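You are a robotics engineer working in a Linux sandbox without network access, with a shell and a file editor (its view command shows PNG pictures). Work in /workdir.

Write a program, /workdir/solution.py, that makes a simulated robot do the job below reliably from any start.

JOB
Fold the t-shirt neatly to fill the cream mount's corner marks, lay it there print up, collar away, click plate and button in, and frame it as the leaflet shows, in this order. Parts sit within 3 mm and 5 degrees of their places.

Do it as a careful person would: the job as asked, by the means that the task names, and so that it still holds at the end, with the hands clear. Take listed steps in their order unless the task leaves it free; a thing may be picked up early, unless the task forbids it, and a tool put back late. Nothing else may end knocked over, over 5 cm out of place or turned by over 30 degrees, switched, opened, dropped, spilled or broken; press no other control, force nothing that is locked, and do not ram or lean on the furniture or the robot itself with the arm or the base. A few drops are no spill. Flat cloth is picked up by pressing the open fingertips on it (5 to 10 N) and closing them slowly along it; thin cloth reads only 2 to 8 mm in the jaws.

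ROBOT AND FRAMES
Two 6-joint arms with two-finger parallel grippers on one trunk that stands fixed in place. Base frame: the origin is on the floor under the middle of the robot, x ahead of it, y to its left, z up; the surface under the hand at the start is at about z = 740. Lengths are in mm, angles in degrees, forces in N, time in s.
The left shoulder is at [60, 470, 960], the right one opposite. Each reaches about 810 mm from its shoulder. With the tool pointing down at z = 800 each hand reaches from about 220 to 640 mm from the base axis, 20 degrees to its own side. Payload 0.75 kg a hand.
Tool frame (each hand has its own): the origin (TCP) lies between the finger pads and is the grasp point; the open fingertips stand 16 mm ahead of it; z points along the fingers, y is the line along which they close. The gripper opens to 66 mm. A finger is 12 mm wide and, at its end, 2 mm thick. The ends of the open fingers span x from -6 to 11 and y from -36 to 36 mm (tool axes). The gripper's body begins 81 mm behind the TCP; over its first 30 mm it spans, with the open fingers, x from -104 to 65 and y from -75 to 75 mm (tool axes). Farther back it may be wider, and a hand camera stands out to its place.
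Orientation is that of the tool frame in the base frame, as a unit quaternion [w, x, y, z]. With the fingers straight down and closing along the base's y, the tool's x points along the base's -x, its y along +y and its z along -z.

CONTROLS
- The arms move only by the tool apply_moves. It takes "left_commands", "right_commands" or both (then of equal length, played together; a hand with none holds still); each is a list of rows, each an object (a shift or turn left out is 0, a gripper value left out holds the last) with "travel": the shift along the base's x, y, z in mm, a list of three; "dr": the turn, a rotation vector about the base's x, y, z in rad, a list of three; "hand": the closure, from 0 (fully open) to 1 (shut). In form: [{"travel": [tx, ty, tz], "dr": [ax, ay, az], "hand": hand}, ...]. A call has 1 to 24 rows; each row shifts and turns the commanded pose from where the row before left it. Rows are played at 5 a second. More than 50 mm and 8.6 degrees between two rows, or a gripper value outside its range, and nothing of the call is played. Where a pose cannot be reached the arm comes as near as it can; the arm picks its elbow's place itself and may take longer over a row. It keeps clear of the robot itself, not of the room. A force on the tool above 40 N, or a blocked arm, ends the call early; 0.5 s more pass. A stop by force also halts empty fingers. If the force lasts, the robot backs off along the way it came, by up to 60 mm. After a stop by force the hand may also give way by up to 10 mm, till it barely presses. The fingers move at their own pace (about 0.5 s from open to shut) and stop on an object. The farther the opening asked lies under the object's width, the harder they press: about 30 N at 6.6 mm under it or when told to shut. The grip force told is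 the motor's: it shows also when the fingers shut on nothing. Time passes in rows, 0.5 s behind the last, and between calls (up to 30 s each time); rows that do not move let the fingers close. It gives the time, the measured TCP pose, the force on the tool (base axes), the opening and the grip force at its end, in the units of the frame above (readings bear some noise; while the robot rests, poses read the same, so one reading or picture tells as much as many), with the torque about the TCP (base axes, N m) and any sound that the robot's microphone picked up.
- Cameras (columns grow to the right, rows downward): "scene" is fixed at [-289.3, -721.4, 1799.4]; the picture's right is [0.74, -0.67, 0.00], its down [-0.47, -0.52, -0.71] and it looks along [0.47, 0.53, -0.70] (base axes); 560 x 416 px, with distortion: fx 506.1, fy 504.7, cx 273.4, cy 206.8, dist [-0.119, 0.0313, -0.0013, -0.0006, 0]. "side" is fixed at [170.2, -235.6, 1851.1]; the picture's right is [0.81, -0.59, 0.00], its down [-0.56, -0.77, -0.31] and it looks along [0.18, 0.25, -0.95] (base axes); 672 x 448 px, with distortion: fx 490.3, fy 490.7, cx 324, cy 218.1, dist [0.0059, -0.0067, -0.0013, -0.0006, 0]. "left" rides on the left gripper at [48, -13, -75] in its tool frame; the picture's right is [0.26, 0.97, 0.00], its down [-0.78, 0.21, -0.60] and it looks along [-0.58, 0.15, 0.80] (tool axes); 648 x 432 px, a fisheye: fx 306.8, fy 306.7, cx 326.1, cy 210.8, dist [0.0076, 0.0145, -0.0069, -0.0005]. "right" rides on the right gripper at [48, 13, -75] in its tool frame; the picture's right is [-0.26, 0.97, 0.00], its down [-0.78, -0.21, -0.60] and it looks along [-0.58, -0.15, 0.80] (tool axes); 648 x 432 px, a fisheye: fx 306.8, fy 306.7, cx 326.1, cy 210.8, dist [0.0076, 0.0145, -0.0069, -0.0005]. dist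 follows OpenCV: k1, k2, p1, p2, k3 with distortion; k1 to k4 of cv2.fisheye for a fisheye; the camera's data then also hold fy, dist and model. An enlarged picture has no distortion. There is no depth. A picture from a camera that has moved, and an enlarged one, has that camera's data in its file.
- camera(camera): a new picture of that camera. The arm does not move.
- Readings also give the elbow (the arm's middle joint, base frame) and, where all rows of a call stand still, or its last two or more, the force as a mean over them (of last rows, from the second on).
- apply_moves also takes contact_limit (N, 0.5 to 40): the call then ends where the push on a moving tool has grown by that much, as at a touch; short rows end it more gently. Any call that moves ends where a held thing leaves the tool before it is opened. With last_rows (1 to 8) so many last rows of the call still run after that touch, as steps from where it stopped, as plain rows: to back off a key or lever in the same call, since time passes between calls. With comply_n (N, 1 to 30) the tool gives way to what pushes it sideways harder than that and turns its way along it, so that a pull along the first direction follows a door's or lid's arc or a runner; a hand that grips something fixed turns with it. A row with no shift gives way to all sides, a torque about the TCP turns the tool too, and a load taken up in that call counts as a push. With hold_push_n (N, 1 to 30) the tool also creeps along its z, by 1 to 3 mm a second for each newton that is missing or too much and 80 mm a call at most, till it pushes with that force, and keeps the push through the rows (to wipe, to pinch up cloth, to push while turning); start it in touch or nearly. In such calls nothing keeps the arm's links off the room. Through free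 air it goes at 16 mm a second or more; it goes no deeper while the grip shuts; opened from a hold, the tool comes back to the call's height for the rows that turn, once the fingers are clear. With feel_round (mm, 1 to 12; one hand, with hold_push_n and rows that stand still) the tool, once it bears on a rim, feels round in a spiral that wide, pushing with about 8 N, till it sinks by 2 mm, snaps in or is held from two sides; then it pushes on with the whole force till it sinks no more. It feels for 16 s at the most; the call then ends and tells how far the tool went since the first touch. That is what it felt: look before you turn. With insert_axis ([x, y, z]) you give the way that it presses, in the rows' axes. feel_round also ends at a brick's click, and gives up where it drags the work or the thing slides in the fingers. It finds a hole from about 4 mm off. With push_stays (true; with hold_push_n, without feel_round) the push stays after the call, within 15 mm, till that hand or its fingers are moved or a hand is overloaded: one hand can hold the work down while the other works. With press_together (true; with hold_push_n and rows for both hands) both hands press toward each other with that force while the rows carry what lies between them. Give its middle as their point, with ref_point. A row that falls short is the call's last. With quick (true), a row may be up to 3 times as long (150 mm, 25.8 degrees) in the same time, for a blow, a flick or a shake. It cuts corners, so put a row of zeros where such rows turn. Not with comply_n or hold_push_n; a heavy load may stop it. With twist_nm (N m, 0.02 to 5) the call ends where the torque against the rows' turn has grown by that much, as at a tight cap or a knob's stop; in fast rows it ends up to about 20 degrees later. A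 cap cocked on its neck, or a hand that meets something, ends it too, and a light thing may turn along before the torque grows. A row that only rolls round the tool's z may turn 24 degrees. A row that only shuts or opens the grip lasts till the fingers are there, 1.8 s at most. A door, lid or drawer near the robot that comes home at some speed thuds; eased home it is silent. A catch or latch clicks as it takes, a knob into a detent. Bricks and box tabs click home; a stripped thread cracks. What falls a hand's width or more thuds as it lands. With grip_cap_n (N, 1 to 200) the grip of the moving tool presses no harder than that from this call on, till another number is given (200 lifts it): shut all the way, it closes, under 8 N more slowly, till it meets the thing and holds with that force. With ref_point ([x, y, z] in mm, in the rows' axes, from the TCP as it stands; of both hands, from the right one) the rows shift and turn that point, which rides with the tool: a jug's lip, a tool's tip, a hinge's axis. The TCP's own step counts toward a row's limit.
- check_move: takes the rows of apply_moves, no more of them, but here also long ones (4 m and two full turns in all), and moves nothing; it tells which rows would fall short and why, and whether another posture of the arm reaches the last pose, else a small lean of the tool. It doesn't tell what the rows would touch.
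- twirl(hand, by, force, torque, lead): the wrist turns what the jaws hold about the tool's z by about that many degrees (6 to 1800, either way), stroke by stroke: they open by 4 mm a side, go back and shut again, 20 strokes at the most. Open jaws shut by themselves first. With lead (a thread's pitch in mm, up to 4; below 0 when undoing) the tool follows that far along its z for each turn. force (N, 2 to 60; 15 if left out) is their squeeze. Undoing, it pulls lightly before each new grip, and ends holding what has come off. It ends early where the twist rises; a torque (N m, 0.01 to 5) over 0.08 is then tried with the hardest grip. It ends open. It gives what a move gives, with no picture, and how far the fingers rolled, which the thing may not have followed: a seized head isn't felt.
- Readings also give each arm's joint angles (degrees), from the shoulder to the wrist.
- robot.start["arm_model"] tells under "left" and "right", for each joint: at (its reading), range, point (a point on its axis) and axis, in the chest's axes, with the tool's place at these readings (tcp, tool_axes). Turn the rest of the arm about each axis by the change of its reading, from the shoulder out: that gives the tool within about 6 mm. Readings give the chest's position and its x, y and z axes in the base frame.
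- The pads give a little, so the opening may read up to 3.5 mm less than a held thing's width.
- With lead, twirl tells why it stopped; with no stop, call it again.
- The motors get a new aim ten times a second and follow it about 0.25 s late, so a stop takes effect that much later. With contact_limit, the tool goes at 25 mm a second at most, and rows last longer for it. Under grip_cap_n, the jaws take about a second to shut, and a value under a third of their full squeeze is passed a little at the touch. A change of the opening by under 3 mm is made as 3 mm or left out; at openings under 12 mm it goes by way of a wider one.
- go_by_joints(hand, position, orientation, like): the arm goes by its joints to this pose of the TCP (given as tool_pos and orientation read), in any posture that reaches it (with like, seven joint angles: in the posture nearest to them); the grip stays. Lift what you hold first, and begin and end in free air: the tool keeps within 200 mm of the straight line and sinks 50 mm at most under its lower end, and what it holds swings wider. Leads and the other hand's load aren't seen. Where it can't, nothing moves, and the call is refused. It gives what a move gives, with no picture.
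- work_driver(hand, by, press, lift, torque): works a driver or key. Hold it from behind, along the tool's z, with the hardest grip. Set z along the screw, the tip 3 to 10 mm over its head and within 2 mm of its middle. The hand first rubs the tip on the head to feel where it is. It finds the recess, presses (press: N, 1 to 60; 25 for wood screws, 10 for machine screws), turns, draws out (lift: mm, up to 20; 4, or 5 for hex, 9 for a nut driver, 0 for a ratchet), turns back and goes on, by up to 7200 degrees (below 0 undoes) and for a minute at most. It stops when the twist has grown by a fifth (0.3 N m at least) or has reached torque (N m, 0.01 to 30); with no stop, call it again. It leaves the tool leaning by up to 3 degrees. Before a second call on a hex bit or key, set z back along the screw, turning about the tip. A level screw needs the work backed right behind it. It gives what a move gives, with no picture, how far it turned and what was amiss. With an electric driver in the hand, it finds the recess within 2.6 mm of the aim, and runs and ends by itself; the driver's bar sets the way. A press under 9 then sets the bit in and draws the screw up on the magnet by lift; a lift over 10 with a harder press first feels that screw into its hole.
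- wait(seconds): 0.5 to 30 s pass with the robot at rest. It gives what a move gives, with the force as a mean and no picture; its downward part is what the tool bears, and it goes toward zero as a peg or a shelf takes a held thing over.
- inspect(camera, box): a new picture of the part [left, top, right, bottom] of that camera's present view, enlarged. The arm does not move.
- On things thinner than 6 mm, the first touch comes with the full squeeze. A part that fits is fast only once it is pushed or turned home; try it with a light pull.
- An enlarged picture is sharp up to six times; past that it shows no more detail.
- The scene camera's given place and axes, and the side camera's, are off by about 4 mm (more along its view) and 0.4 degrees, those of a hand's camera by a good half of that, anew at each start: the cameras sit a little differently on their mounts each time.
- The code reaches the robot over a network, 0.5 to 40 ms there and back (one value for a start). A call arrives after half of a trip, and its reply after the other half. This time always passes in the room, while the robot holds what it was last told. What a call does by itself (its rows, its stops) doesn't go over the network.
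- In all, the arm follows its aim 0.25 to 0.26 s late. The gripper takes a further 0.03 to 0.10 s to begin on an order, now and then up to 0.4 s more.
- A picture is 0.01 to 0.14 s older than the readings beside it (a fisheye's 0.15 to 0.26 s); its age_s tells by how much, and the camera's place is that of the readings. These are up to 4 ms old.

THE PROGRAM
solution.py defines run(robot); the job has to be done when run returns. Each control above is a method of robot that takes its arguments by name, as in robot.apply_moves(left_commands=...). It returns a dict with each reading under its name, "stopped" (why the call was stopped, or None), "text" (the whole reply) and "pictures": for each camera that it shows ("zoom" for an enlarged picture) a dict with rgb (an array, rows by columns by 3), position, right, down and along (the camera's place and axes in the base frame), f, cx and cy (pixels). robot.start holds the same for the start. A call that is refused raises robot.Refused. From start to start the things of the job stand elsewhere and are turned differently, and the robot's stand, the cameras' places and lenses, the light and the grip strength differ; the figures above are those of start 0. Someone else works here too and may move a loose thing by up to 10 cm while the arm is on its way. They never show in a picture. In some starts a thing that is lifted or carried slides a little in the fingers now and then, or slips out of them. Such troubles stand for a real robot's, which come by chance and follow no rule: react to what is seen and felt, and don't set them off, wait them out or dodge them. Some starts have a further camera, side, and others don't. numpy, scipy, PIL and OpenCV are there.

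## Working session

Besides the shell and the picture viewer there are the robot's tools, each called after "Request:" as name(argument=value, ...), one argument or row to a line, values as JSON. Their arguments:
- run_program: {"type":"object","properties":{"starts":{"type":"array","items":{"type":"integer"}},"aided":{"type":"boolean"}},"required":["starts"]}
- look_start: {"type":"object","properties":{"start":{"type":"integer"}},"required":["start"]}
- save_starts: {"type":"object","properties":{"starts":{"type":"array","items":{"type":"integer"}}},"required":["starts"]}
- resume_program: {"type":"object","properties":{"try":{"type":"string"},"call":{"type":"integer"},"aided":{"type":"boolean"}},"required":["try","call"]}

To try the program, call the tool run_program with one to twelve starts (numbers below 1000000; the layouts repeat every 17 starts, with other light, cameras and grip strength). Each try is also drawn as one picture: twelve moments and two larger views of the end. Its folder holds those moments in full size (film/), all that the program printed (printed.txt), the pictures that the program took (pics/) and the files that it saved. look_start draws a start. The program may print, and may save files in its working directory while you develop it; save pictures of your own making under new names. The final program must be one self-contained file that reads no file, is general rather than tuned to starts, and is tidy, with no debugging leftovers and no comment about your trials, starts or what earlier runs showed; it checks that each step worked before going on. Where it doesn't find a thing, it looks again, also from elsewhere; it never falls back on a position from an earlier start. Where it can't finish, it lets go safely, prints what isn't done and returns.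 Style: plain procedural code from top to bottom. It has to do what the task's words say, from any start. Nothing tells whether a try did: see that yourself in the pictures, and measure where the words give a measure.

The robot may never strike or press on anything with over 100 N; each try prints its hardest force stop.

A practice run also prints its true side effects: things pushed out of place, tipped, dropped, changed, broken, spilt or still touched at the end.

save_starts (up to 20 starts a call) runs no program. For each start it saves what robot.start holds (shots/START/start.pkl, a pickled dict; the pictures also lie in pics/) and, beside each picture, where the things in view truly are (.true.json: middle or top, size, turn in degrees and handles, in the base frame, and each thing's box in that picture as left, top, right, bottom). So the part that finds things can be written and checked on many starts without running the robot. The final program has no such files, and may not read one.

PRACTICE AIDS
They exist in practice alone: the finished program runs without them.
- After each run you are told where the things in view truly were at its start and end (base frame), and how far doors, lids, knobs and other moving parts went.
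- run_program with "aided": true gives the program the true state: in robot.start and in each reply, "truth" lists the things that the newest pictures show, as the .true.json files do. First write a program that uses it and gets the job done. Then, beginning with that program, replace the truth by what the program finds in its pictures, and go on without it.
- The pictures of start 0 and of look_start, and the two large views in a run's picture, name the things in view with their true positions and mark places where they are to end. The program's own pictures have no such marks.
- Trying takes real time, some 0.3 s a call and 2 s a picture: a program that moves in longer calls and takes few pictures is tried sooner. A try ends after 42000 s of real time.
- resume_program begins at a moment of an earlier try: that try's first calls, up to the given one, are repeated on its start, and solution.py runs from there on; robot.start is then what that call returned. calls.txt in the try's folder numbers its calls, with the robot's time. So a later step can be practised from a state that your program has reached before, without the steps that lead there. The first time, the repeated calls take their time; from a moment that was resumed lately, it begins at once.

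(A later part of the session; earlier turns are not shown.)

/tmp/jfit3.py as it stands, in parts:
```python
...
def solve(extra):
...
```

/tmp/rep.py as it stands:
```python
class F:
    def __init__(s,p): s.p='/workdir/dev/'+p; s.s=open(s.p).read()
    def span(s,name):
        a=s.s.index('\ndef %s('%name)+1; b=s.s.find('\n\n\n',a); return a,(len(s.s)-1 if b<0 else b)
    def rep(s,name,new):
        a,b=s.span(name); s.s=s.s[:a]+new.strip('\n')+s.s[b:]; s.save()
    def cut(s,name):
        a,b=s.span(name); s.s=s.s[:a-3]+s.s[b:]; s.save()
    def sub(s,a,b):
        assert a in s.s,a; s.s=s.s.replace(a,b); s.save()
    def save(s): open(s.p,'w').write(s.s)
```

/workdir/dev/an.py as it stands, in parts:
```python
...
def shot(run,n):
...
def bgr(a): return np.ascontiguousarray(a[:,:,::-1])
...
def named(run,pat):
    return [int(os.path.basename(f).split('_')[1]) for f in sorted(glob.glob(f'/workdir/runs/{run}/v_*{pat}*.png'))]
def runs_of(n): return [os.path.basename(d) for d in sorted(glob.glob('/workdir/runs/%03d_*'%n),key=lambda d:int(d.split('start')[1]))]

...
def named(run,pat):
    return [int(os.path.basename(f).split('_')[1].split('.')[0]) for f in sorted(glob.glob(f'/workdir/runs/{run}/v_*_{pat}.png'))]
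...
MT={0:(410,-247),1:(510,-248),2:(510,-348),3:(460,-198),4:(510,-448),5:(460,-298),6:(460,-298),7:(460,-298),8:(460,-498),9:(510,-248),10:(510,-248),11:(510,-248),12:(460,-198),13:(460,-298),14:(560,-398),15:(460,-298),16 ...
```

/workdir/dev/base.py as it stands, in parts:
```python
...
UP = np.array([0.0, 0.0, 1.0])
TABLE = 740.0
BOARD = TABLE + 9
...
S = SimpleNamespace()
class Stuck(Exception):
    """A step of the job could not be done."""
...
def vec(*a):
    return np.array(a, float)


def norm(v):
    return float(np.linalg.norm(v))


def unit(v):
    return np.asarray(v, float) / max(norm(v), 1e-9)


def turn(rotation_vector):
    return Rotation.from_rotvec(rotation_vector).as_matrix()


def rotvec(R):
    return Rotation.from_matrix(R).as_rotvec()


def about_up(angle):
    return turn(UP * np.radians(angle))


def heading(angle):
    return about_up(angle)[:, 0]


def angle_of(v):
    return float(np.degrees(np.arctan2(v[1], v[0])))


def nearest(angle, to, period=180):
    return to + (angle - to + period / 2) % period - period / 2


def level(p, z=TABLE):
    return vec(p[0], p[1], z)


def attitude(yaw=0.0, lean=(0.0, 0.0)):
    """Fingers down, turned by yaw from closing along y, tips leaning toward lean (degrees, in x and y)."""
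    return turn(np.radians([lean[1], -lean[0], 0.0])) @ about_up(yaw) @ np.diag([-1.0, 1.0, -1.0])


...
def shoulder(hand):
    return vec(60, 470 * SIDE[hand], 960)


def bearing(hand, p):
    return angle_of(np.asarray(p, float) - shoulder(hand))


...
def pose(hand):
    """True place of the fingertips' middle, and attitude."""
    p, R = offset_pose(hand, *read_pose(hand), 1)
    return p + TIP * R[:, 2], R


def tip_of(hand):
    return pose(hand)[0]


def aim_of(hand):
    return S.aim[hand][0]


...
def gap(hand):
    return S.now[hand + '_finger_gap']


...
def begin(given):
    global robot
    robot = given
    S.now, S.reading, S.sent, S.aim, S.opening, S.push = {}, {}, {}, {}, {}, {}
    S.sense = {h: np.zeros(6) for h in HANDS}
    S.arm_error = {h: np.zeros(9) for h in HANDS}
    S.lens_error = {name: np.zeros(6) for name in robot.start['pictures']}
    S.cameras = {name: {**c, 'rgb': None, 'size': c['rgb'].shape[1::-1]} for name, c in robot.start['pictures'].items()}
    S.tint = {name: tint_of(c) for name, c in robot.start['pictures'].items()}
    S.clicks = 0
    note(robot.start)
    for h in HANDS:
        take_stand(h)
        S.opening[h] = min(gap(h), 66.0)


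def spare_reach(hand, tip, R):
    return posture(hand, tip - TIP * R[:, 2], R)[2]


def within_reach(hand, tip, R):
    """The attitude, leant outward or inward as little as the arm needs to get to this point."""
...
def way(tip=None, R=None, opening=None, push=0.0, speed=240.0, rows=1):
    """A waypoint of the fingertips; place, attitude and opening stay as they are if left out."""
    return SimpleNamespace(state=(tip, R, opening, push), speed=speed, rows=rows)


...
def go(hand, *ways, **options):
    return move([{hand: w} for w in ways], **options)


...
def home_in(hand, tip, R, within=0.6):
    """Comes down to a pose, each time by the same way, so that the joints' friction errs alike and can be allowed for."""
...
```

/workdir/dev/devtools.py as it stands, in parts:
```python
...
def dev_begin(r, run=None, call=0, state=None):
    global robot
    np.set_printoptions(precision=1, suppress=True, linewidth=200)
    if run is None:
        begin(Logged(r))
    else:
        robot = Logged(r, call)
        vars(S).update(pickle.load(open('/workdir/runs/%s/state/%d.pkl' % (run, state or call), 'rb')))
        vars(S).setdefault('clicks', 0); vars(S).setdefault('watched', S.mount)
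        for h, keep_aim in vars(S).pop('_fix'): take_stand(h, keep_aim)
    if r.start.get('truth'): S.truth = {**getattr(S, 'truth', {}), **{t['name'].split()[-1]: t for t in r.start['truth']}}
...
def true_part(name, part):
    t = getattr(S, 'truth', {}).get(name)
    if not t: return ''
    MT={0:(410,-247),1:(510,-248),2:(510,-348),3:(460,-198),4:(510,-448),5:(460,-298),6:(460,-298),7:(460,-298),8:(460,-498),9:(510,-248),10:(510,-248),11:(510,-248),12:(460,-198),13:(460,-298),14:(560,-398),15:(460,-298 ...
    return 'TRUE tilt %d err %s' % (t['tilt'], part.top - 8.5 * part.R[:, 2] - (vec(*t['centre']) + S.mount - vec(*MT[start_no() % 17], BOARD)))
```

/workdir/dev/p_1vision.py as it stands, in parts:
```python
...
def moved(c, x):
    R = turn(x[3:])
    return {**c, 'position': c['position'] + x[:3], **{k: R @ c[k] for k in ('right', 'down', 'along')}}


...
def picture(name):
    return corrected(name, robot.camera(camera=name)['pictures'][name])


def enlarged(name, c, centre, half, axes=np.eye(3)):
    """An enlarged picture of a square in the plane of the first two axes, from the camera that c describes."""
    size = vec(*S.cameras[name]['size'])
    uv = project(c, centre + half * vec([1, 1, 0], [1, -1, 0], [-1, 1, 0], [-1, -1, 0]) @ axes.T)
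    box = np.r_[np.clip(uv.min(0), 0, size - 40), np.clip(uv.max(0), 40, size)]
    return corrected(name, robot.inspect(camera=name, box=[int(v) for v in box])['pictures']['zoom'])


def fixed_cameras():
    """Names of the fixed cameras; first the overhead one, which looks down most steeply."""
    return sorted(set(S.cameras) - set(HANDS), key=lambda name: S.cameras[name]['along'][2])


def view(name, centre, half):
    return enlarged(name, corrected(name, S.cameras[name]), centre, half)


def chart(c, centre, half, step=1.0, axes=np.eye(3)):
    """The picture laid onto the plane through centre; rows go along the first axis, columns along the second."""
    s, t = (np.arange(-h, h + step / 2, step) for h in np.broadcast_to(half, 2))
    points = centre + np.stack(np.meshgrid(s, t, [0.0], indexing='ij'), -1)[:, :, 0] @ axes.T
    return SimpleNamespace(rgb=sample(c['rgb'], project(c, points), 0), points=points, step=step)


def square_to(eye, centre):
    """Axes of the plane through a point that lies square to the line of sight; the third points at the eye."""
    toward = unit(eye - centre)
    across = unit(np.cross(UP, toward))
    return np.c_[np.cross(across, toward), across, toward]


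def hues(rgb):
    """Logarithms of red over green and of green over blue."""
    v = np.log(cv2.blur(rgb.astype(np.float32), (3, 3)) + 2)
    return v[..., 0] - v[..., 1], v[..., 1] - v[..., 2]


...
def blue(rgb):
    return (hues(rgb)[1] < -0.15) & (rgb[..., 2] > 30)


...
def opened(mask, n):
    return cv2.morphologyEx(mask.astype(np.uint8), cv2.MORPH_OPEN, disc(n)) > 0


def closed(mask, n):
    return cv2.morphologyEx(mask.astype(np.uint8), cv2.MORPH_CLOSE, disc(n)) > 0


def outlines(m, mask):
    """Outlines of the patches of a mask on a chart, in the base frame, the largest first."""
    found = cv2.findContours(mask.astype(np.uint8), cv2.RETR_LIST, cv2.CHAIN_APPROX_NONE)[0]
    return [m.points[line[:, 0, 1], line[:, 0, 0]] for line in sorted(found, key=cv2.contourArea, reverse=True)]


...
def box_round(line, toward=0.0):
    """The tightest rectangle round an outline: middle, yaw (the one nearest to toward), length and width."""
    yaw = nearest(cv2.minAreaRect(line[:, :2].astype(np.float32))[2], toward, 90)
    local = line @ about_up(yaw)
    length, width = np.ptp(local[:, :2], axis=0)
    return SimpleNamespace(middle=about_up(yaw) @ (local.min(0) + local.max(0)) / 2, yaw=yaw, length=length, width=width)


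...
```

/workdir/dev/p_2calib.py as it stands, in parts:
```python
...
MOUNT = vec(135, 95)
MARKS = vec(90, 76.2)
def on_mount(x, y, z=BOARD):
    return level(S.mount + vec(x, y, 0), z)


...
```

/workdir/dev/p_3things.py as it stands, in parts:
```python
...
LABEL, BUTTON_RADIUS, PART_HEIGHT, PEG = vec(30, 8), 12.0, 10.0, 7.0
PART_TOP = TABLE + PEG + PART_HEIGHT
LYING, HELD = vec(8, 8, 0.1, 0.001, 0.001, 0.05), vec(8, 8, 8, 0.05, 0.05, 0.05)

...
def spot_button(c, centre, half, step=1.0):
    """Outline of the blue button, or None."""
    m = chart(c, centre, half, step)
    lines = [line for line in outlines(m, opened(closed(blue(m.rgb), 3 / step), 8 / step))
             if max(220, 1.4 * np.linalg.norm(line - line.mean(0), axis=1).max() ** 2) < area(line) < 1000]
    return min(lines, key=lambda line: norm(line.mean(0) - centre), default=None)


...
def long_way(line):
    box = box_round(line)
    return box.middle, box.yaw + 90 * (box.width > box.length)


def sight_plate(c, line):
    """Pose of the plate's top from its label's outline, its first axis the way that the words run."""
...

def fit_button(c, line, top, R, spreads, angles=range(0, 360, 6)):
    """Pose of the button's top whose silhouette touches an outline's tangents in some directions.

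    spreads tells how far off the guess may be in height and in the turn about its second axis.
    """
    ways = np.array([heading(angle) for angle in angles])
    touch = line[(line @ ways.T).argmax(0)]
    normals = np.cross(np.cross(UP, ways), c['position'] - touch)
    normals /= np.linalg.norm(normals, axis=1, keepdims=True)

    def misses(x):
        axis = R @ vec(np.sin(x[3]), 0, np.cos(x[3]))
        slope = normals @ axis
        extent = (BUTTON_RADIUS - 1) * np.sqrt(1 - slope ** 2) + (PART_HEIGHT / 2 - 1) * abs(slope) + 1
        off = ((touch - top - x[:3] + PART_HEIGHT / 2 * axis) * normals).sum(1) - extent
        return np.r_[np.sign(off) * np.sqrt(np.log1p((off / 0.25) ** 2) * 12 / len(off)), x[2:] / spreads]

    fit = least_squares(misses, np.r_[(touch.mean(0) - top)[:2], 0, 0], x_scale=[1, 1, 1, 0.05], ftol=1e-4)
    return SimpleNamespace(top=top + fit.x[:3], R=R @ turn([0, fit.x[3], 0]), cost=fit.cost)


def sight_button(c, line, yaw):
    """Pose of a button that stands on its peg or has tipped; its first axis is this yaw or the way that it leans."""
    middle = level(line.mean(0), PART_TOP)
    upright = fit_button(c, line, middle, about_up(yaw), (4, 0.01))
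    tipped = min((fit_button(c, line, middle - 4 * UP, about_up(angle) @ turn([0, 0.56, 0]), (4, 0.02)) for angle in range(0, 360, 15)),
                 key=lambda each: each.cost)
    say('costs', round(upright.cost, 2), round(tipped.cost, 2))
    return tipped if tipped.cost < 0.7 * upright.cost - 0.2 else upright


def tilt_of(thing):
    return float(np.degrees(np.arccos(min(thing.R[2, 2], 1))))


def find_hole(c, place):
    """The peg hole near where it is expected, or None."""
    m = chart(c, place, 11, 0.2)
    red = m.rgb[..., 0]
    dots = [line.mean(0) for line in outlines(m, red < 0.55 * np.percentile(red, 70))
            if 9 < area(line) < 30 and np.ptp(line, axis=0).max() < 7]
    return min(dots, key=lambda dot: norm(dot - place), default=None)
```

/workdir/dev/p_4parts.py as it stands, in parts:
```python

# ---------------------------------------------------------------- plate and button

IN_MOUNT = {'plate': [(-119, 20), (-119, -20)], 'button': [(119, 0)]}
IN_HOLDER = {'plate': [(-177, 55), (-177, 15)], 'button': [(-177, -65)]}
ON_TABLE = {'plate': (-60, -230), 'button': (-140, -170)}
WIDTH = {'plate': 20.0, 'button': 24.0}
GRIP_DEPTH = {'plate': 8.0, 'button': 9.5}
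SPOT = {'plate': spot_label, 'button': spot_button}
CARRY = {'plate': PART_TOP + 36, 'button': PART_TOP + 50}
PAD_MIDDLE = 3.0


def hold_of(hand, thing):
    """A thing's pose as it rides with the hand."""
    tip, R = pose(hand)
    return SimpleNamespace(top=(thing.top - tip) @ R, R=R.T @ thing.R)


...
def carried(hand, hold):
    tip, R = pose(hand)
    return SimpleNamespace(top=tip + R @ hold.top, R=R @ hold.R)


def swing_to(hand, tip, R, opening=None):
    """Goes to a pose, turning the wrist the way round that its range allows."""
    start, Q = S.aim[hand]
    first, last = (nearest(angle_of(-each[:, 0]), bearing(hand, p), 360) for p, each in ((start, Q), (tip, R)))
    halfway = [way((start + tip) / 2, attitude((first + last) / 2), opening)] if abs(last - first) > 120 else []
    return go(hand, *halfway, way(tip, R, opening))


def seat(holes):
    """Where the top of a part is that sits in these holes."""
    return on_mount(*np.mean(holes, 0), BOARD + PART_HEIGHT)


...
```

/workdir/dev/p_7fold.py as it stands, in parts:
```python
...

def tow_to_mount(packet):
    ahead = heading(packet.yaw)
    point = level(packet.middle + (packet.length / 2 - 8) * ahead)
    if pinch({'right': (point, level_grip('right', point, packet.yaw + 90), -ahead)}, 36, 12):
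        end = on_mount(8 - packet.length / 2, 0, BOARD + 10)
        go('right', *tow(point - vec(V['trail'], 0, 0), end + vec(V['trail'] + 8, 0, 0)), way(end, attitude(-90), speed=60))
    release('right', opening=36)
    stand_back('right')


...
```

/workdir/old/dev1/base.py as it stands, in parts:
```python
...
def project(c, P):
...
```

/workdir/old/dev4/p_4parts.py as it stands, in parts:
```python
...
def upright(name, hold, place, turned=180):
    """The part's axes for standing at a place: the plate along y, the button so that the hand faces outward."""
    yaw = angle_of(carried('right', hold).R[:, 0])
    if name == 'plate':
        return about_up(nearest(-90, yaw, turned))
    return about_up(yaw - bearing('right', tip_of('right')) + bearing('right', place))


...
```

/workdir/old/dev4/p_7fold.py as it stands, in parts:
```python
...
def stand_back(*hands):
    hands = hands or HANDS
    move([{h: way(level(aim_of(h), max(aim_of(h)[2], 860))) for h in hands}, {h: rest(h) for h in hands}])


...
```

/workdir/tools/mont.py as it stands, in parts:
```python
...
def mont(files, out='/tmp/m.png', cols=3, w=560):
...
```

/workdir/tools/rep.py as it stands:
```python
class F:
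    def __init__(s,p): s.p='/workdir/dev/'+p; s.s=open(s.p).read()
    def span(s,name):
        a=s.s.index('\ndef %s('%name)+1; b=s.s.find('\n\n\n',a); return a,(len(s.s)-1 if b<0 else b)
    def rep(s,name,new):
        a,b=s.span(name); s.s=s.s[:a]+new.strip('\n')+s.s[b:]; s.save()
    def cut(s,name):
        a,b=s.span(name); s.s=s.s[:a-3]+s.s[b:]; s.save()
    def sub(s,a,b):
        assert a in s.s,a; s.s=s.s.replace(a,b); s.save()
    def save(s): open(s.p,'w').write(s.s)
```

View /tmp/m.png

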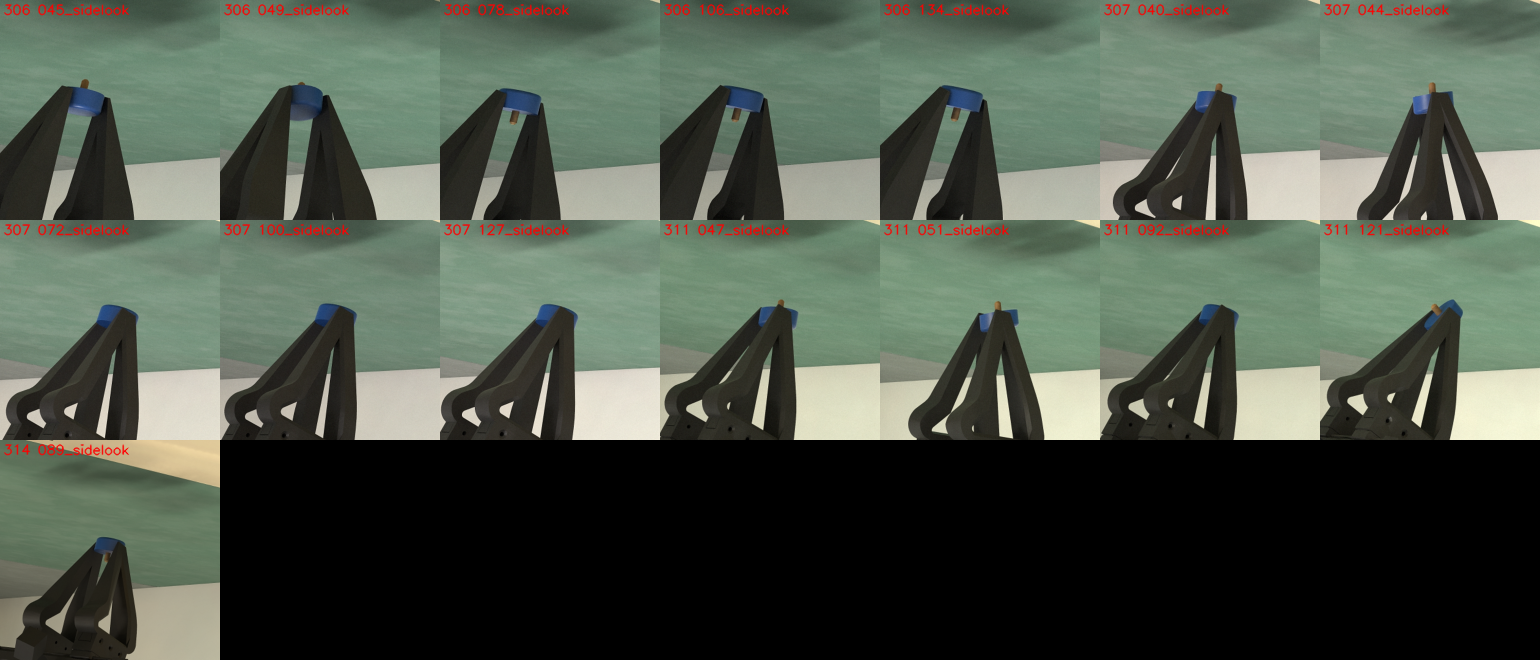

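```bash
cd /workdir; python3 - <<'E'
exec(open('/workdir/tools/rep.py').read())
f=F('p_3things.py')
f.sub("max(220, 1.4 *","max(200, 1.1 *")
f.sub("LYING, HELD =","BUTTON_STANCES = ((0, 12.0), (32, 10.2), (93, 12.2), (180, 5.0))\nLYING, HELD =")
f.rep('fit_button','''def tangent_planes(c, line, ways):
    """Outward normals of the planes through the camera that touch an outline from some directions."""
    rays = line - c['position']
    ahead = unit(rays.mean(0))
    ways = ways - np.outer(ways @ ahead, ahead)
    normals = ways - np.outer((rays / (rays @ ahead)[:, None] @ ways.T).max(0), ahead)
    return normals / np.linalg.norm(normals, axis=1, keepdims=True)


def fit_button(c, normals, middle, R, spreads):
    """The button with these axes, its disc shifted from middle so as to touch the planes best.

    Its cost tells how badly it fits, and whether the brown peg shows where it should.
    """
    slope = normals @ R[:, 2]
    extent = (BUTTON_RADIUS - 1) * np.sqrt(1 - np.minimum(slope ** 2, 1)) + (PART_HEIGHT / 2 - 1) * abs(slope) + 1
    off = wanted = normals @ (c['position'] - middle) - extent
    for tolerance in (30, 2, 1, 0.5, 0.25, 0.25, 0.25):
        weighted = normals.T * 12 / len(off) / (tolerance ** 2 + off ** 2) * max(tolerance / 0.25, 1) ** 2
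        shift = np.linalg.solve(weighted @ normals + np.diag(spreads ** -2.0), weighted @ wanted)
        off = wanted - normals @ shift
    cost = 6 * np.log1p((off / 0.25) ** 2).mean() + norm(shift / spreads) ** 2 / 2
    peg = middle + shift - 9.5 * R[:, 2]
    if unit(c['position'] - peg) @ R[:, 2] < 0.25:
        cost += 2 if np.median(hues(chart(c, peg, 1.2, 0.3, square_to(c['position'], peg)).rgb)[0]) < 0.16 else -2
    return SimpleNamespace(top=middle + shift + PART_HEIGHT / 2 * R[:, 2], R=R, cost=cost)


def ground_under(p):
    """Height of what a part rests on at a place, and how well that is known."""
    off = abs(p - S.mount)[:2]
    if S.shirt_laid and (off < MARKS + 3).all():
        return BOARD + 12, 8
    return (BOARD if (off < MOUNT).all() else TABLE), (4 if abs(max(off - MOUNT)) < 12 else 1.5)
''')
f.rep('sight_button','''def sight_button(c, line):
    """Pose of a button that stands on its peg, has tipped, stands on its rim or lies upside down."""
    normals = tangent_planes(c, line, np.array([heading(angle) for angle in range(0, 360, 6)]))
    ray, (ground, spread) = line.mean(0) - c['position'], ground_under(line.mean(0))
    fits = [fit_button(c, normals, c['position'] + ray * (ground + height - c['position'][2]) / ray[2],
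                       about_up(yaw) @ turn([0, np.radians(tilt), 0]), vec(20, 20, spread))
            for tilt, height in BUTTON_STANCES for yaw in range(0, 360 if tilt % 180 else 1, 10)]
    best = min(fits[1:], key=lambda each: each.cost)
    say('costs', round(fits[0].cost, 2), round(best.cost, 2))
    return best if best.cost < 0.7 * fits[0].cost - 0.2 else fits[0]
''')
f.sub("np.arccos(min(thing.R[2, 2], 1))","np.arccos(np.clip(thing.R[2, 2], -1, 1))")
f=F('base.py'); f.sub("    S.clicks = 0\n","    S.clicks, S.shirt_laid, S.seen = 0, False, {}\n")
f=F('devtools.py'); f.sub("vars(S).setdefault('clicks', 0);","vars(S).setdefault('clicks', 0); vars(S).setdefault('seen', {}); vars(S).setdefault('shirt_laid', False);")
E
cat > /tmp/t.py <<'E'
exec(open('/workdir/dev/an.py').read())
costs=[]
def say(*a): costs[:]=a[1:]
import collections
res=collections.defaultdict(list)
for run in runs_of(45)+runs_of(46)+runs_of(47):
    M=MT[int(run[-3:])%17]
    for n in named(run,'sightpart'):
        c=shot(run,n); S.shirt_laid=False
        t=[t for t in c['_truth'] or [] if t['name'].endswith('button')]
        if not t: continue
        t=t[0]; ctr=vec(*t['centre'])+S.mount-vec(*M,BOARD)
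        if ctr[2]>762 or t['tilt'] in (5,11,14) or abs(ctr[0]-S.mount[0]+177)<20 and abs(ctr[1]-S.mount[1])<100: continue
        uv=project(c,ctr); 
        if norm(uv/c['rgb'].shape[1::-1]-.5)>.2: continue
        line=spot_button(c,level(ctr,PART_TOP),42,.25)
        if line is None: print('none',run,n,t['tilt']); continue
        p=sight_button(c,line); err=p.top-8.5*p.R[:,2]-ctr
        k=min((0,32,93,180),key=lambda v:abs(v-t['tilt']))
        res[k].append(np.r_[err,costs])
        if abs(tilt_of(p)-t['tilt'])>6: print(run,n,'true',t['tilt'],t['centre'],(ctr-S.mount),'est',round(tilt_of(p)),costs,err)
for k,v in res.items(): v=np.array(v); print(k,len(v),np.median(v,0),v.std(0),v.min(0),v.max(0))
E
python3 /tmp/t.py
```

```text
045_start290 218 true 0 [629.0, -248.0, 752.0] [119.   0.   3.] est 32 [np.float64(17.17), np.float64(10.96)] [-0.4 -0.8  2.5]
045_start290 225 true 0 [629.0, -248.0, 752.0] [119.   0.   3.] est 32 [np.float64(16.71), np.float64(11.01)] [-2.  -0.9  2.7]
045_start290 249 true 0 [629.0, -248.0, 752.0] [119.   0.   3.] est 32 [np.float64(17.12), np.float64(10.68)] [-0.6 -0.8  2.1]
045_start290 285 true 0 [629.0, -248.0, 752.0] [119.   0.   3.] est 32 [np.float64(18.22), np.float64(10.9)] [-0.  -0.8  2.1]
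045_start290 292 true 0 [629.0, -248.0, 752.0] [119.   0.   3.] est 32 [np.float64(16.61), np.float64(10.54)] [-0.4 -3.5  2.7]
045_start290 319 true 0 [629.0, -248.0, 752.0] [119.   0.   3.] est 32 [np.float64(17.59), np.float64(10.9)] [ 0.2 -1.   2.2]
045_start290 351 true 0 [629.0, -247.0, 752.0] [119.   1.   3.] est 32 [np.float64(17.99), np.float64(11.28)] [-0.2 -1.5  2.2]
045_start292 225 true 0 [579.0, -197.0, 752.0] [119.   1.   3.] est 180 [np.float64(17.16), np.float64(7.95)] [ 2.  -1.   3.4]
045_start292 231 true 0 [579.0, -198.0, 751.0] [119.  -0.   2.] est 32 [np.float64(17.49), np.float64(10.99)] [-1.8 -2.   3.8]
045_start302 642 true 3 [579.0, -298.0, 753.0] [119.   0.   4.] est 180 [np.float64(17.97), np.float64(10.96)] [1.8 0.8 2.2]
045_start302 645 true 3 [579.0, -298.0, 753.0] [119.   0.   4.] est 32 [np.float64(17.7), np.float64(11.61)] [-1.   0.9  1.6]
046_start307 348 true 0 [629.0, -247.0, 752.0] [119.   1.   3.] est 180 [np.float64(12.15), np.float64(4.26)] [ 1.6 -1.   4.4]
046_start307 354 true 0 [629.0, -248.0, 751.0] [119.   0.   2.] est 180 [np.float64(14.05), np.float64(4.88)] [ 1.6 -0.1  4.8]
046_start309 768 true 0 [579.0, -198.0, 752.0] [119.   0.   3.] est 180 [np.float64(13.4), np.float64(4.97)] [2.4 0.4 4.2]
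046_start309 776 true 0 [579.0, -198.0, 751.0] [119.   0.   2.] est 180 [np.float64(14.55), np.float64(5.45)] [2.9 0.5 4.7]
046_start314 213 true 0 [579.0, -498.0, 752.0] [119.   0.   3.] est 180 [np.float64(13.49), np.float64(4.13)] [ 0.7 -0.8  4.1]
046_start314 221 true 0 [579.0, -498.0, 751.0] [119.   0.   2.] est 180 [np.float64(13.36), np.float64(4.23)] [ 1.2 -0.3  5. ]
046_start315 755 true 0 [629.0, -247.0, 752.0] [119.   1.   3.] est 180 [np.float64(15.02), np.float64(5.54)] [ 1.3 -0.7  3.9]
046_start315 763 true 0 [629.0, -248.0, 751.0] [119.  -0.   2.] est 180 [np.float64(17.39), np.float64(7.46)] [1.2 0.  3.7]
046_start320 464 true 95 [567.0, -504.0, 752.0] [   7. -106.    3.] est 32 [np.float64(13.93), np.float64(4.4)] [-1.8 -0.4 -9. ]
046_start321 345 true 0 [579.0, -298.0, 752.0] [119.   0.   3.] est 180 [np.float64(13.46), np.float64(5.28)] [ 1.4 -0.8  4.3]
046_start321 353 true 0 [579.0, -298.0, 751.0] [119.   0.   2.] est 180 [np.float64(16.38), np.float64(6.45)] [ 1.1 -0.2  4.2]
047_start314 27 true 30 [330.0, -60.0, 748.0] [-130.  438.   -1.] est 93 [np.float64(29.51), np.float64(20.16)] [6.2 3.2 4. ]
0 59 [ 0.5 -0.3  0.6  1.7  4.9] [1.2 1.2 2.2 7.7 3.1] [-2.  -3.5 -2.2  0.6  3.5] [ 3.7  2.7  5.2 20.8 15.1]
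32 21 [ 0.6  0.2 -1.2  6.6  0.9] [1.5 1.5 1.6 5.9 4.1] [-1.3 -2.1 -3.4  1.9  0.3] [ 6.2  3.2  4.  29.5 20.2]
180 26 [ 1.3 -0.4 -1.8 12.1  4.5] [0.8 1.3 0.9 3.1 1.2] [-0.6 -2.7 -4.   8.5  2.4] [ 3.2  2.5 -0.2 17.1  6.7]
93 11 [-0.8 -0.4 -1.6 13.9  4.1] [1.9 1.8 2.5 4.9 3.4] [-2.4 -3.5 -9.  10.9  0.2] [ 2.9  2.4  0.3 25.   9.4]
```

```bash
cd /workdir; cat > /tmp/t.py <<'E'
exec(open('/workdir/dev/an.py').read())
def say(*a): pass
ims=[]
for run in runs_of(46)+runs_of(47):
    M=MT[int(run[-3:])%17]; k=0
    for n in named(run,'sightpart'):
        c=shot(run,n); S.shirt_laid=False
        t=[t for t in c['_truth'] or [] if t['name'].endswith('button')]
        if not t or t[0]['tilt']<60 and (run,n)!=('047_start314',27): continue
        t=t[0]; ctr=vec(*t['centre'])+S.mount-vec(*M,BOARD)
        line=spot_button(c,level(ctr,PART_TOP),42,.25)
        if line is None: continue
        k+=1
        if k>2 and t['tilt']>120: continue
        p=sight_button(c,line); peg=p.top-14.5*p.R[:,2]
        im=bgr(c['rgb']); uv=project(c,peg); cv2.circle(im,tuple(int(v) for v in uv),3,(0,255,255),1); u0=project(c,p.top-5*p.R[:,2]).astype(int); h=int(norm(project(c,p.top+22*c['right'])-project(c,p.top)))
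        im=cv2.resize(im[max(u0[1]-h,0):u0[1]+h,max(u0[0]-h,0):u0[0]+h],(170,170))
        cv2.putText(im,'%s %d %d %.2f %.1f'%(run[-3:],t['tilt'],tilt_of(p),np.median(hues(chart(c, peg, 1.2, 0.3, square_to(c['position'], peg)).rgb)[0]),p.cost),(2,12),0,.4,(0,0,255)); ims.append(im)
mont(ims,cols=9,w=170)
E
python3 /tmp/t.py
```

```text
(no output)
```

View /tmp/m.png

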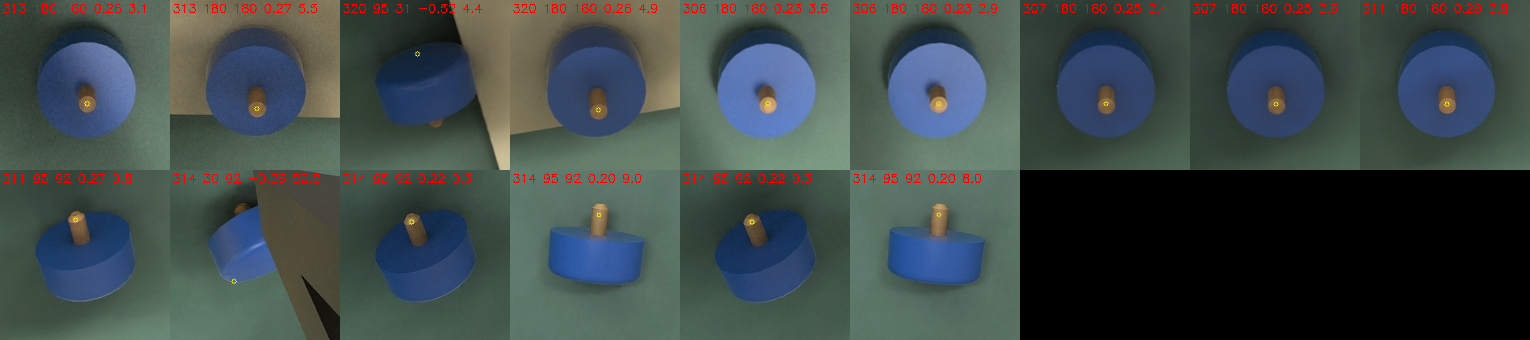

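```bash
cd /workdir; cat > /tmp/t.py <<'E'
exec(open('/workdir/dev/an.py').read())
src=open('/workdir/dev/p_3things.py').read()
old="(BUTTON_RADIUS - 1) * np.sqrt(1 - np.minimum(slope ** 2, 1)) + (PART_HEIGHT / 2 - 1) * abs(slope) + 1"
exec(src.replace(old,"np.maximum((BUTTON_RADIUS - RB) * np.sqrt(1 - np.minimum(slope ** 2, 1)) - (5-RB) * slope + RB, (BUTTON_RADIUS - RT) * np.sqrt(1 - np.minimum(slope ** 2, 1)) + (5-RT) * slope + RT)+BI"))
costs=[]
def say(*a): costs[:]=a[1:]
data=[]
for run in runs_of(45)+runs_of(46)+runs_of(47):
    M=MT[int(run[-3:])%17]
    for n in named(run,'sightpart')[::2]:
        c=shot(run,n); S.shirt_laid=False
        t=[t for t in c['_truth'] or [] if t['name'].endswith('button')]
        if not t: continue
        t=t[0]; ctr=vec(*t['centre'])+S.mount-vec(*M,BOARD)
        if ctr[2]>762 or t['tilt'] in (5,11,14) or (abs(ctr-S.mount)[:2]<(200,110)).all(): continue
        if norm(project(c,ctr)/c['rgb'].shape[1::-1]-.5)>.2: continue
        line=spot_button(c,level(ctr,PART_TOP),42,.25)
        if line is not None: data.append((c,line,t['tilt'],ctr,S.mount))
import collections
for RB,RT,BI in ((1,1,0),(0,1,0),(0,1.5,0),(0,2,0),(0,1.5,-.15),(0,2,-.15),(0,1.5,.15)):
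    res=collections.defaultdict(list); bad=0
    for c,line,t,ctr,S.mount in data:
        p=sight_button(c,line); res[min((0,32,93,180),key=lambda v:abs(v-t))].append([p.cost,(p.top-8.5*p.R[:,2]-ctr)[2],abs(costs[0]-costs[1])]); bad+=abs(tilt_of(p)-t)>6
    print(RB,RT,BI,bad,{k:np.median(v,0).round(2).tolist() for k,v in res.items()})
E
python3 /tmp/t.py
```

```text
1 1 0 1 {32: [0.77, -1.02, 7.69], 0: [0.98, -0.33, 3.72], 93: [4.39, -0.92, 11.86], 180: [2.84, -0.84, 7.98]}
0 1 0 1 {32: [1.15, -1.86, 8.65], 0: [1.34, -1.07, 3.39], 93: [5.59, -1.41, 10.47], 180: [3.67, -1.72, 8.21]}
0 1.5 0 1 {32: [0.61, -1.37, 8.25], 0: [0.94, -0.45, 3.85], 93: [4.7, -1.21, 11.0], 180: [3.26, -1.51, 7.6]}
0 2 0 1 {32: [0.88, -0.66, 7.15], 0: [0.83, 0.19, 3.88], 93: [3.94, -0.97, 11.42], 180: [2.93, -1.29, 6.98]}
0 1.5 -0.15 1 {32: [0.79, -0.03, 6.72], 0: [0.79, 0.8, 4.44], 93: [3.6, -0.6, 11.22], 180: [2.66, -0.61, 5.87]}
0 2 -0.15 1 {32: [1.24, 0.56, 5.53], 0: [1.2, 1.42, 4.21], 93: [3.3, -0.32, 11.55], 180: [2.51, -0.38, 5.06]}
0 1.5 0.15 3 {32: [2.11, -0.01, 8.81], 0: [2.07, -1.66, 1.68], 93: [6.29, -1.49, 10.81], 180: [4.67, -2.41, 8.77]}
```

```bash
cd /workdir; python3 - <<'E'
exec(open('/workdir/tools/rep.py').read())
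f=F('p_3things.py'); f.sub("[0]) < 0.16 else","[0]) < 0.13 else")
f=F('p_4parts.py'); s=f.s
head=s[s.index('def hold_of'):s.index('def seat(')]
open('/workdir/dev/p_4parts.py','w').write('''

# ---------------------------------------------------------------- plate and button

HOLES = {'plate': [(-119, 20), (-119, -20)], 'button': [(119, 0)]}
PARKING = {'plate': [(-70, -215), (-30, -290)], 'button': [(40, -180), (0, -280)]}
WIDTH = {'plate': 20.0, 'button': 24.0}
SPOT = {'plate': spot_label, 'button': spot_button}
CARRY = PART_TOP + 30
PAD_MIDDLE = 3.5
YAWS = sorted(range(-150, 151, 15), key=abs)


'''+head+'''def handiest(tip, attitudes):
    """The first of some attitudes in which the right hand reaches a point, or the nearest that it can do."""
    return within_reach('right', tip, max(attitudes, key=lambda R: min(spare_reach('right', tip, R), 14)))


def leaning(yaw, lean):
    return attitude(yaw, lean * heading(yaw))


def seat(name):
    """Where the part's top is when it sits in its holes."""
    return on_mount(*np.mean(HOLES[name], 0), BOARD + PART_HEIGHT)


def parking(name):
    """Where the part's top is when it stands on the table to the right of the mount, clear of the other one."""
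    others = [place for other, place in S.seen.items() if other != name]
    return max((on_mount(x, y, PART_TOP) for x, y in PARKING[name]), key=lambda p: min([75] + [norm(p - each) for each in others]))


def look_for(name):
    """Outline of a part on or round the mount, or None. After the fixed cameras the right hand's looks too."""
    centres = [on_mount(-40, y, PART_TOP) for y in (-180, 200, 500)]
    for camera in fixed_cameras():
        for centre in centres:
            line = SPOT[name](view(camera, centre, 220), centre, (200, 220))
            if line is not None:
                return line
    for centre in centres[:2]:
        outward = bearing('right', centre)
        go('right', way(level(centre - 50 * heading(outward), 980), attitude(outward), 66), way())
        line = SPOT[name](picture('right'), centre, 220)
        if line is not None:
            return line
    stand_back('right')
    return None


def close_look(name, near):
    """An enlarged picture of a part by the right hand's camera and the part's outline in it, or None."""
    c = picture('right')
    line = SPOT[name](c, near, 130, 0.6)
    if line is None:
        return None
    near = box_round(line).middle
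    c = enlarged('right', c, near, 42)
    line = SPOT[name](c, near, 42, 0.25)
    return None if line is None else (c, line)


def sight_part(name, near):
    """Pose of a part that lies under the right hand, or None. Close over the mount, only the button's far rim shows well."""
    seen = close_look(name, near)
    if seen is None or name == 'plate':
        return seen and sight_plate(*seen)
    c, line = seen
    far = [heading(angle) for angle in angle_of(seat(name) - c['position']) + np.arange(-90, 91, 6)]
    part = fit_button(c, tangent_planes(c, line, far), seat(name) - PART_HEIGHT / 2 * UP, np.eye(3), vec(20, 20, 2))
    return part if norm((part.top - seat(name))[:2]) < 3.5 and part.cost < 3 else sight_button(c, line)


def sight_held(name, hold):
    """The part's pose in the right hand, measured anew if it shows. The fingers hide the button's sides."""
    guess = carried('right', hold)
    seen = close_look(name, guess.top)
    if seen and name == 'button':
        ends = [pose('right')[1] @ heading(angle) for angle in np.r_[-40:41:5, 140:221:5]]
        part = fit_button(seen[0], tangent_planes(*seen, ends), middle_of(guess), guess.R, vec(9, 9, 1.5))
    else:
        part = seen and sight_plate(*seen)
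    if not part or norm(part.top - guess.top) > 15:
        return hold
    say('held', name, hold.top, hold_of('right', part).top, np.degrees(rotvec(hold_of('right', part).R @ hold.R.T)), true_part(name, part))
    return hold_of('right', part)


def sight_from_side(hold):
    """How the button has turned between the right hand's fingers, seen by the left hand's camera too. None if it is lost."""
    place = level(parking('button'), CARRY - 6)
    toward = bearing('left', place)
    stand = shoulder('left') + 540 * heading(toward)
    if not carry_part('button', place, attitude(toward)):
        return None
    go('left', way(level(stand, 710 + 0.45 * norm((place - stand)[:2])), leaning(toward, 12), 66), way())
    middle, R = middle_of(carried('right', hold)), pose('right')[1]
    views = []
    for hand, span, spreads in (('left', 65, vec(6, 6, 6)), ('right', 40, vec(9, 9, 3))):
        c = picture(hand)
        axes = square_to(c['position'], middle)
        c = enlarged(hand, c, middle, 32, axes)
        m = chart(c, middle, 30, 0.2, axes)
        lines = outlines(m, opened(closed(blue(m.rgb), 5), 15))
        ahead = unit(np.cross(R[:, 1], axes[:, 2]))
        ways = [turn(np.radians(angle) * axes[:, 2]) @ ahead * sign for angle in range(-span, span + 1, 5) for sign in (1, -1)]
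        views += [(c, tangent_planes(c, line, ways), spreads) for line in lines[:1]]
    stand_back('left')
    if len(views) < 2:
        return hold
    fits = [[fit_button(c, normals, middle, R @ attitude() @ turn([0, angle, 0]), spreads) for c, normals, spreads in views]
            for angle in np.radians(np.arange(-180, 180, 1.5))]
    side, above = min(fits, key=lambda each: each[0].cost + each[1].cost / 2)
    say('side', round(turned_by(hold)), round(turned_by(hold_of('right', above))), 'cost %.1f %.1f' % (side.cost, above.cost), side.top - above.top, hold_of('right', above).top, round(tilt_of(above)), true_part('button', above))
    return hold_of('right', above)


def turned_by(hold):
    """How far the hand has to lean forward to hold the button upright."""
    return angle_of(-hold.R[::-2, 2])


def grip_on(name, part):
    """Fingertips and attitude for a grip across the part, deeper on one that has tipped and leaning the way it has to come back."""
    outward, yaw, tilt = bearing('right', part.top), angle_of(np.cross(part.R[:, 1], UP)), tilt_of(part)
    tip = middle_of(part) - (7.5 if 20 < tilt < 140 else 4.5 if name == 'button' else 3.0) * UP
    if name == 'plate':
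        R = handiest(tip, [attitude(nearest(yaw, outward), -np.clip(tilt - 8, 0, 30) * unit(level(part.R[:, 2], 0)))])
    else:
        lean = max(11 - 0.8 * tilt, -36 if norm(part.top - parking(name)) < 50 else -15)
        turns = [(outward + each, 1) for each in YAWS] if tilt < 20 or tilt > 140 else [(yaw, 1), (yaw + 180, -1)]
        R = handiest(tip, [leaning(each, sign * share * lean) for share in (1, 0.6, 0.3) for each, sign in turns
                           if abs(nearest(each, outward, 360) - outward) < 160])
    return tip - PAD_MIDDLE * R[:, 0], R


def holds_part(name):
    return abs(gap('right') - WIDTH[name] + 1) < 3.5


def hover_over(name):
    """Brings the right hand over a part, following it if it is moved. Gives its pose, or None."""
    line = look_for(name)
    if line is None:
        return None
    top, yaw = long_way(line)
    part = SimpleNamespace(top=top, R=about_up(yaw))
    for _ in range(4):
        tip, R = grip_on(name, part)
        go('right', way(level(aim_of('right'), max(aim_of('right')[2], 820))))
        swing_to('right', tip - 70 * R[:, 2], R, 46)
        go('right', way())
        part = sight_part(name, part.top)
        if part is None:
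            return None
        S.seen[name] = part.top
        say('part', name, part.top - S.mount, round(tilt_of(part)), round(angle_of(np.cross(part.R[:, 1], UP))), true_part(name, part))
        if norm(grip_on(name, part)[0] - tip) < 20 and np.degrees(norm(rotvec(grip_on(name, part)[1] @ R.T))) < 35:
            break
    return part


def take_part(name, part):
    """Picks a part up with the right hand. Gives its pose in the hand, or None."""
    tip, R = grip_on(name, part)
    swing_to('right', tip - 48 * R[:, 2], R, WIDTH[name] + 13)
    home_in('right', tip - 19 * R[:, 2], R, 1.0)
    go('right', way(aim_of('right') + 19 * R[:, 2], speed=45), way())
    say('down', (tip_of('right') - tip) @ R, tip_of('right')[2].round(1), np.degrees(R[:2, 2]))
    go('right', way(opening=0), way(rows=4))
    hold = hold_of('right', part)
    if holds_part(name):
        go('right', way(aim_of('right') + 12 * UP, speed=40), way(level(aim_of('right'), CARRY), speed=100), way())
    if holds_part(name):
        return sight_from_side(hold) if name == 'button' else sight_held(name, hold)
    say('MISSED', gap('right'))
    go('right', way(opening=45), way(aim_of('right') + 60 * UP))
    return None


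def standing(name, hold, place, yaws):
    """Fingertips and attitude that stand the held part at a place, or turn it as far upright as the hand can lean."""
    if name == 'plate':
        R = handiest(place, [about_up(yaw) @ hold.R.T for yaw in yaws])
    else:
        R = handiest(place, [leaning(bearing('right', place) + yaw, np.clip(turned_by(hold), -36, 40)) for yaw in YAWS])
    axis = R @ hold.R[:, 2]
    below = max(WIDTH[name] / 2 * norm(axis[:2]) + PART_HEIGHT / 2 * abs(axis[2]), (PART_HEIGHT / 2 + PEG) * axis[2])
    return place + (below - PART_HEIGHT - PEG) * UP - R @ middle_of(hold), R


def carry_part(name, tip, R):
    """Carries the held part over to a pose, round the shirt or above it. False if it is lost on the way."""
    height = max(CARRY, tip[2]) + 14 * (aim_of('right')[1] > S.mount[1] + 150)
    return (go('right', way(level(aim_of('right'), height))) and swing_to('right', level(tip, height), R)
            and go('right', way(tip), way()) and holds_part(name))


def leave_part(name):
    go('right', way(opening=WIDTH[name] + 2), way(opening=WIDTH[name] + 11, rows=2), way(),
       way(aim_of('right') + 14 * UP, speed=60), way(aim_of('right') + 48 * UP, speed=120), way(opening=40))


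def put_down(name, hold):
    """Stands the held part on the table, to the right of the mount."""
    place = parking(name)
    tip, R = standing(name, hold, place, [nearest(bearing('right', place), angle_of(carried('right', hold).R[:, 0]))])
    if carry_part(name, tip + 15 * UP, R):
        home_in('right', tip + 4 * UP, R, 2)
        go('right', way(aim_of('right') - 6 * UP, speed=15), way(rows=2))
        say('stood', (tip_of('right') - tip), np.degrees(R[:2, 2]))
    leave_part(name)


def park_part(name):
    """Sees to it that a part stands upright, out of the shirt's way. False if it is not to be seen."""
    for _ in range(9):
        part = hover_over(name)
        x, y, _ = part.top - S.mount if part else (0, 0, 0)
        clear = part and (tilt_of(part) < 15 or name == 'plate') and (y < -170 or y < -108 and x < -90)
        hold = part and not clear and take_part(name, part)
        if hold:
            put_down(name, hold)
        elif holds_part(name):
            leave_part(name)
        stand_back('right')
        if clear or not part:
            return bool(part)
    raise Stuck('the %s could not be put aside' % name)


def peck(tip, R):
    """Presses the held part lightly down at a place. Gives the height that the fingertips come to."""
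    home_in('right', tip + 3.5 * UP, R)
    at = tip_of('right')
    go('right', way(aim_of('right') - 3.5 * UP, speed=18), way(aim_of('right') - 9 * UP, push=2, rows=3), way(push=2))
    say('try', (at - S.goal)[:2], tip_of('right') - S.goal, S.clicks)
    return tip_of('right')[2]


def well_held(name, hold):
    """Whether the part's pegs point along the fingers and stand out far enough for setting it in."""
    return abs(hold.R[1, 2]) < 0.14 and -14 < turned_by(hold) < 32 and hold.top[2] > -12.5


def set_in(name, hold):
    """Feels the held part's pegs into their holes and leaves it there. False if they did not go in."""
    place = seat(name) + PEG * UP
    for _ in range(2):
        tip, R = standing(name, hold, place, [-90])
        hole = max((on_mount(*each) for each in HOLES[name]), key=lambda each: each @ R[:, 0])
        if not carry_part(name, tip + level(hole - place - 41 * R[:, 0], 24 if S.shirt_laid else 10), R):
            return False
        hold, seen = sight_held(name, hold), find_hole(picture('right'), hole)
        say('hole', None if seen is None else (seen - hole)[:2], np.degrees(R[:2, 2]))
        tip, R = standing(name, hold, place if seen is None else place + seen - hole, [-90])
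        S.goal = tip.copy()
        go('right', way(tip + 20 * UP, R))
        heights = [peck(tip + vec(0, 7, 0), R)]
        for radius, count in ((0, 1), (1.4, 6), (2.7, 12)):
            for angle in np.arange(count) * 360 / count:
                board = np.median(heights[-3:])
                heights.append(peck(level(tip, board + 0.5) + radius * heading(angle), R))
                if not holds_part(name):
                    return False
                if heights[-1] < board - 2.9:
                    go('right', way(tip_of('right')))
                    leave_part(name)
                    return True
    return False


def sits_in(name):
    """Where the part's top is, if the right hand's camera shows it upright in its holes; else None."""
    place = seat(name)
    part = sight_part(name, place)
    say('placed', name, part and (part.top - place, round(tilt_of(part), 1), round(angle_of(part.R[:, 0]), 1), round(getattr(part, 'cost', 0), 1), true_part(name, part)))
    if part and norm((part.top - place)[:2]) < 3.5 and part.top[2] < place[2] + 4.5 and tilt_of(part) < 14:
        return level(part.top, place[2])
    return None


def press_home(top, clicks):
    """Presses on a part with the shut fingertips, harder each time, till it has clicked."""
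    R = S.aim['right'][1]
    tip = top - PAD_MIDDLE * level(R[:, 0], 0)
    for push in (17, 23, 29):
        go('right', way(tip + 16 * UP, opening=0))
        home_in('right', tip + 6 * UP, R, 1.5)
        go('right', way(aim_of('right') - 6 * UP, speed=30), way(push=push, rows=5), way(push=push, rows=3), way(rows=2))
        say('pressed', push, tip_of('right') - tip, S.clicks - clicks)
        if S.clicks > clicks:
            break
    go('right', way(tip + 20 * UP, speed=100), way(tip + 45 * UP, opening=40), way())


def click_in(name):
    for _ in range(10):
        clicks, part = S.clicks, hover_over(name)
        hold = part and take_part(name, part)
        top = sits_in(name) if hold and well_held(name, hold) and set_in(name, hold) else None
        if top is not None:
            press_home(top, clicks)
            if S.clicks > clicks and sits_in(name) is not None:
                return stand_back('right')
        elif hold and holds_part(name):
            put_down(name, hold)
        stand_back('right')
    raise Stuck('the %s did not click in' % name)
''')
f=F('p_3things.py')
f.sub("    ways = ways - np.outer(ways @ ahead, ahead)\n","    ways = ways - np.outer(np.dot(ways, ahead), ahead)\n")
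f.sub("np.array([heading(angle) for angle in range(0, 360, 6)])","[heading(angle) for angle in range(0, 360, 6)]")
f.sub("def tilt_of(thing):","def middle_of(part):\n    return part.top - PART_HEIGHT / 2 * part.R[:, 2]\n\n\ndef tilt_of(thing):")
f=F('p_7fold.py'); f.sub("    tow_to_mount(packet)\n","    tow_to_mount(packet)\n    S.shirt_laid = True\n")
E
cat > /tmp/t.py <<'E'
exec(open('/workdir/dev/an.py').read())
def say(*a): pass
for run in runs_of(47):
    for n in named(run,'sidelook'):
        c=shot(run,n); tip,R=pose('right'); middle=tip-5*R[:,2]+3*R[:,0]
        t=[t for t in c['_truth'] or [] if t['name'].endswith('button')]
        axes=square_to(c['position'],middle); m=chart(c,middle,30,.2,axes); lines=outlines(m,opened(closed(blue(m.rgb),5),15))
        ahead = unit(np.cross(R[:, 1], axes[:, 2])); span=65
        ways = [turn(np.radians(angle) * axes[:, 2]) @ ahead * sign for angle in range(-span, span + 1, 5) for sign in (1, -1)]
        N=tangent_planes(c,lines[0],ways); A=np.arange(-180,180,1.5)
        fits=[fit_button(c,N,middle,R@attitude()@turn([0,np.radians(a),0]),vec(6,6,6)) for a in A]; C=np.array([f.cost for f in fits])
        mins=[i for i in np.argsort(C) if C[i]<=C[i-1] and C[i]<=C[(i+1)%len(C)]][:3]
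        print(run[-3:],n,'view off x %d'%np.degrees(np.arcsin(abs(axes[:,2]@R[:,1]))),t and t[0]['tilt'],[(A[i],round(tilt_of(fits[i])),round(C[i],1)) for i in mins], turned_by(hold_of('right',fits[mins[0]])))
E
python3 /tmp/t.py | sed 's/np.float64//g'
```

```text
306 45 view off x 31 3 [((10.5), 1, (18.6)), ((22.5), 11, (21.4)), ((157.5), 146, (21.7))] 10.5
306 49 view off x 31 17 [((9.0), 15, (19.5)), ((130.5), 137, (19.9)), ((133.5), 140, (20.1))] 9.000000000000004
306 78 view off x 30 175 [((-172.5), 171, (15.6)), ((9.0), 7, (19.4)), ((21.0), 5, (21.4))] -172.5
306 106 view off x 30 174 [((22.5), 6, (20.0)), ((-160.5), 177, (21.6)), ((19.5), 3, (21.6))] 22.500000000000007
306 134 view off x 30 172 [((27.0), 8, (21.4)), ((7.5), 12, (21.9)), ((-172.5), 168, (21.9))] 27.000000000000004
307 40 view off x 65 1 [((7.5), 3, (23.8)), ((54.0), 44, (26.3)), ((-126.0), 136, (26.3))] 7.500000000000001
307 44 view off x 65 18 [((9.0), 16, (23.0)), ((-150.0), 143, (24.9)), ((30.0), 37, (24.9))] 8.999999999999995
307 72 view off x 64 173 [((7.5), 11, (22.7)), ((-169.5), 172, (24.4)), ((10.5), 8, (24.4))] 7.500000000000001
307 100 view off x 66 174 [((4.5), 13, (23.4)), ((-169.5), 173, (24.6)), ((10.5), 7, (24.6))] 4.499999999999998
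307 127 view off x 65 172 [((7.5), 11, (24.0)), ((10.5), 8, (25.9)), ((-169.5), 172, (25.9))] 7.499999999999995
311 47 view off x 62 4 [((-75.0), 92, (29.5)), ((46.5), 30, (29.9)), ((-133.5), 150, (29.9))] -75.0
311 51 view off x 63 18 [((-13.5), 14, (30.8)), ((-127.5), 128, (31.7)), ((-3.0), 3, (32.0))] -13.5
311 92 view off x 63 172 [((-85.5), 104, (27.2)), ((94.5), 76, (29.2)), ((-156.0), 175, (30.9))] -85.5
311 121 view off x 62 56 [((73.5), 49, (20.8)), ((-105.0), 129, (22.8)), ((46.5), 22, (27.6))] 73.5
314 89 view off x 43 176 [((-168.0), 176, (16.6)), ((4.5), 11, (20.3)), ((12.0), 4, (20.6))] -168.0
```

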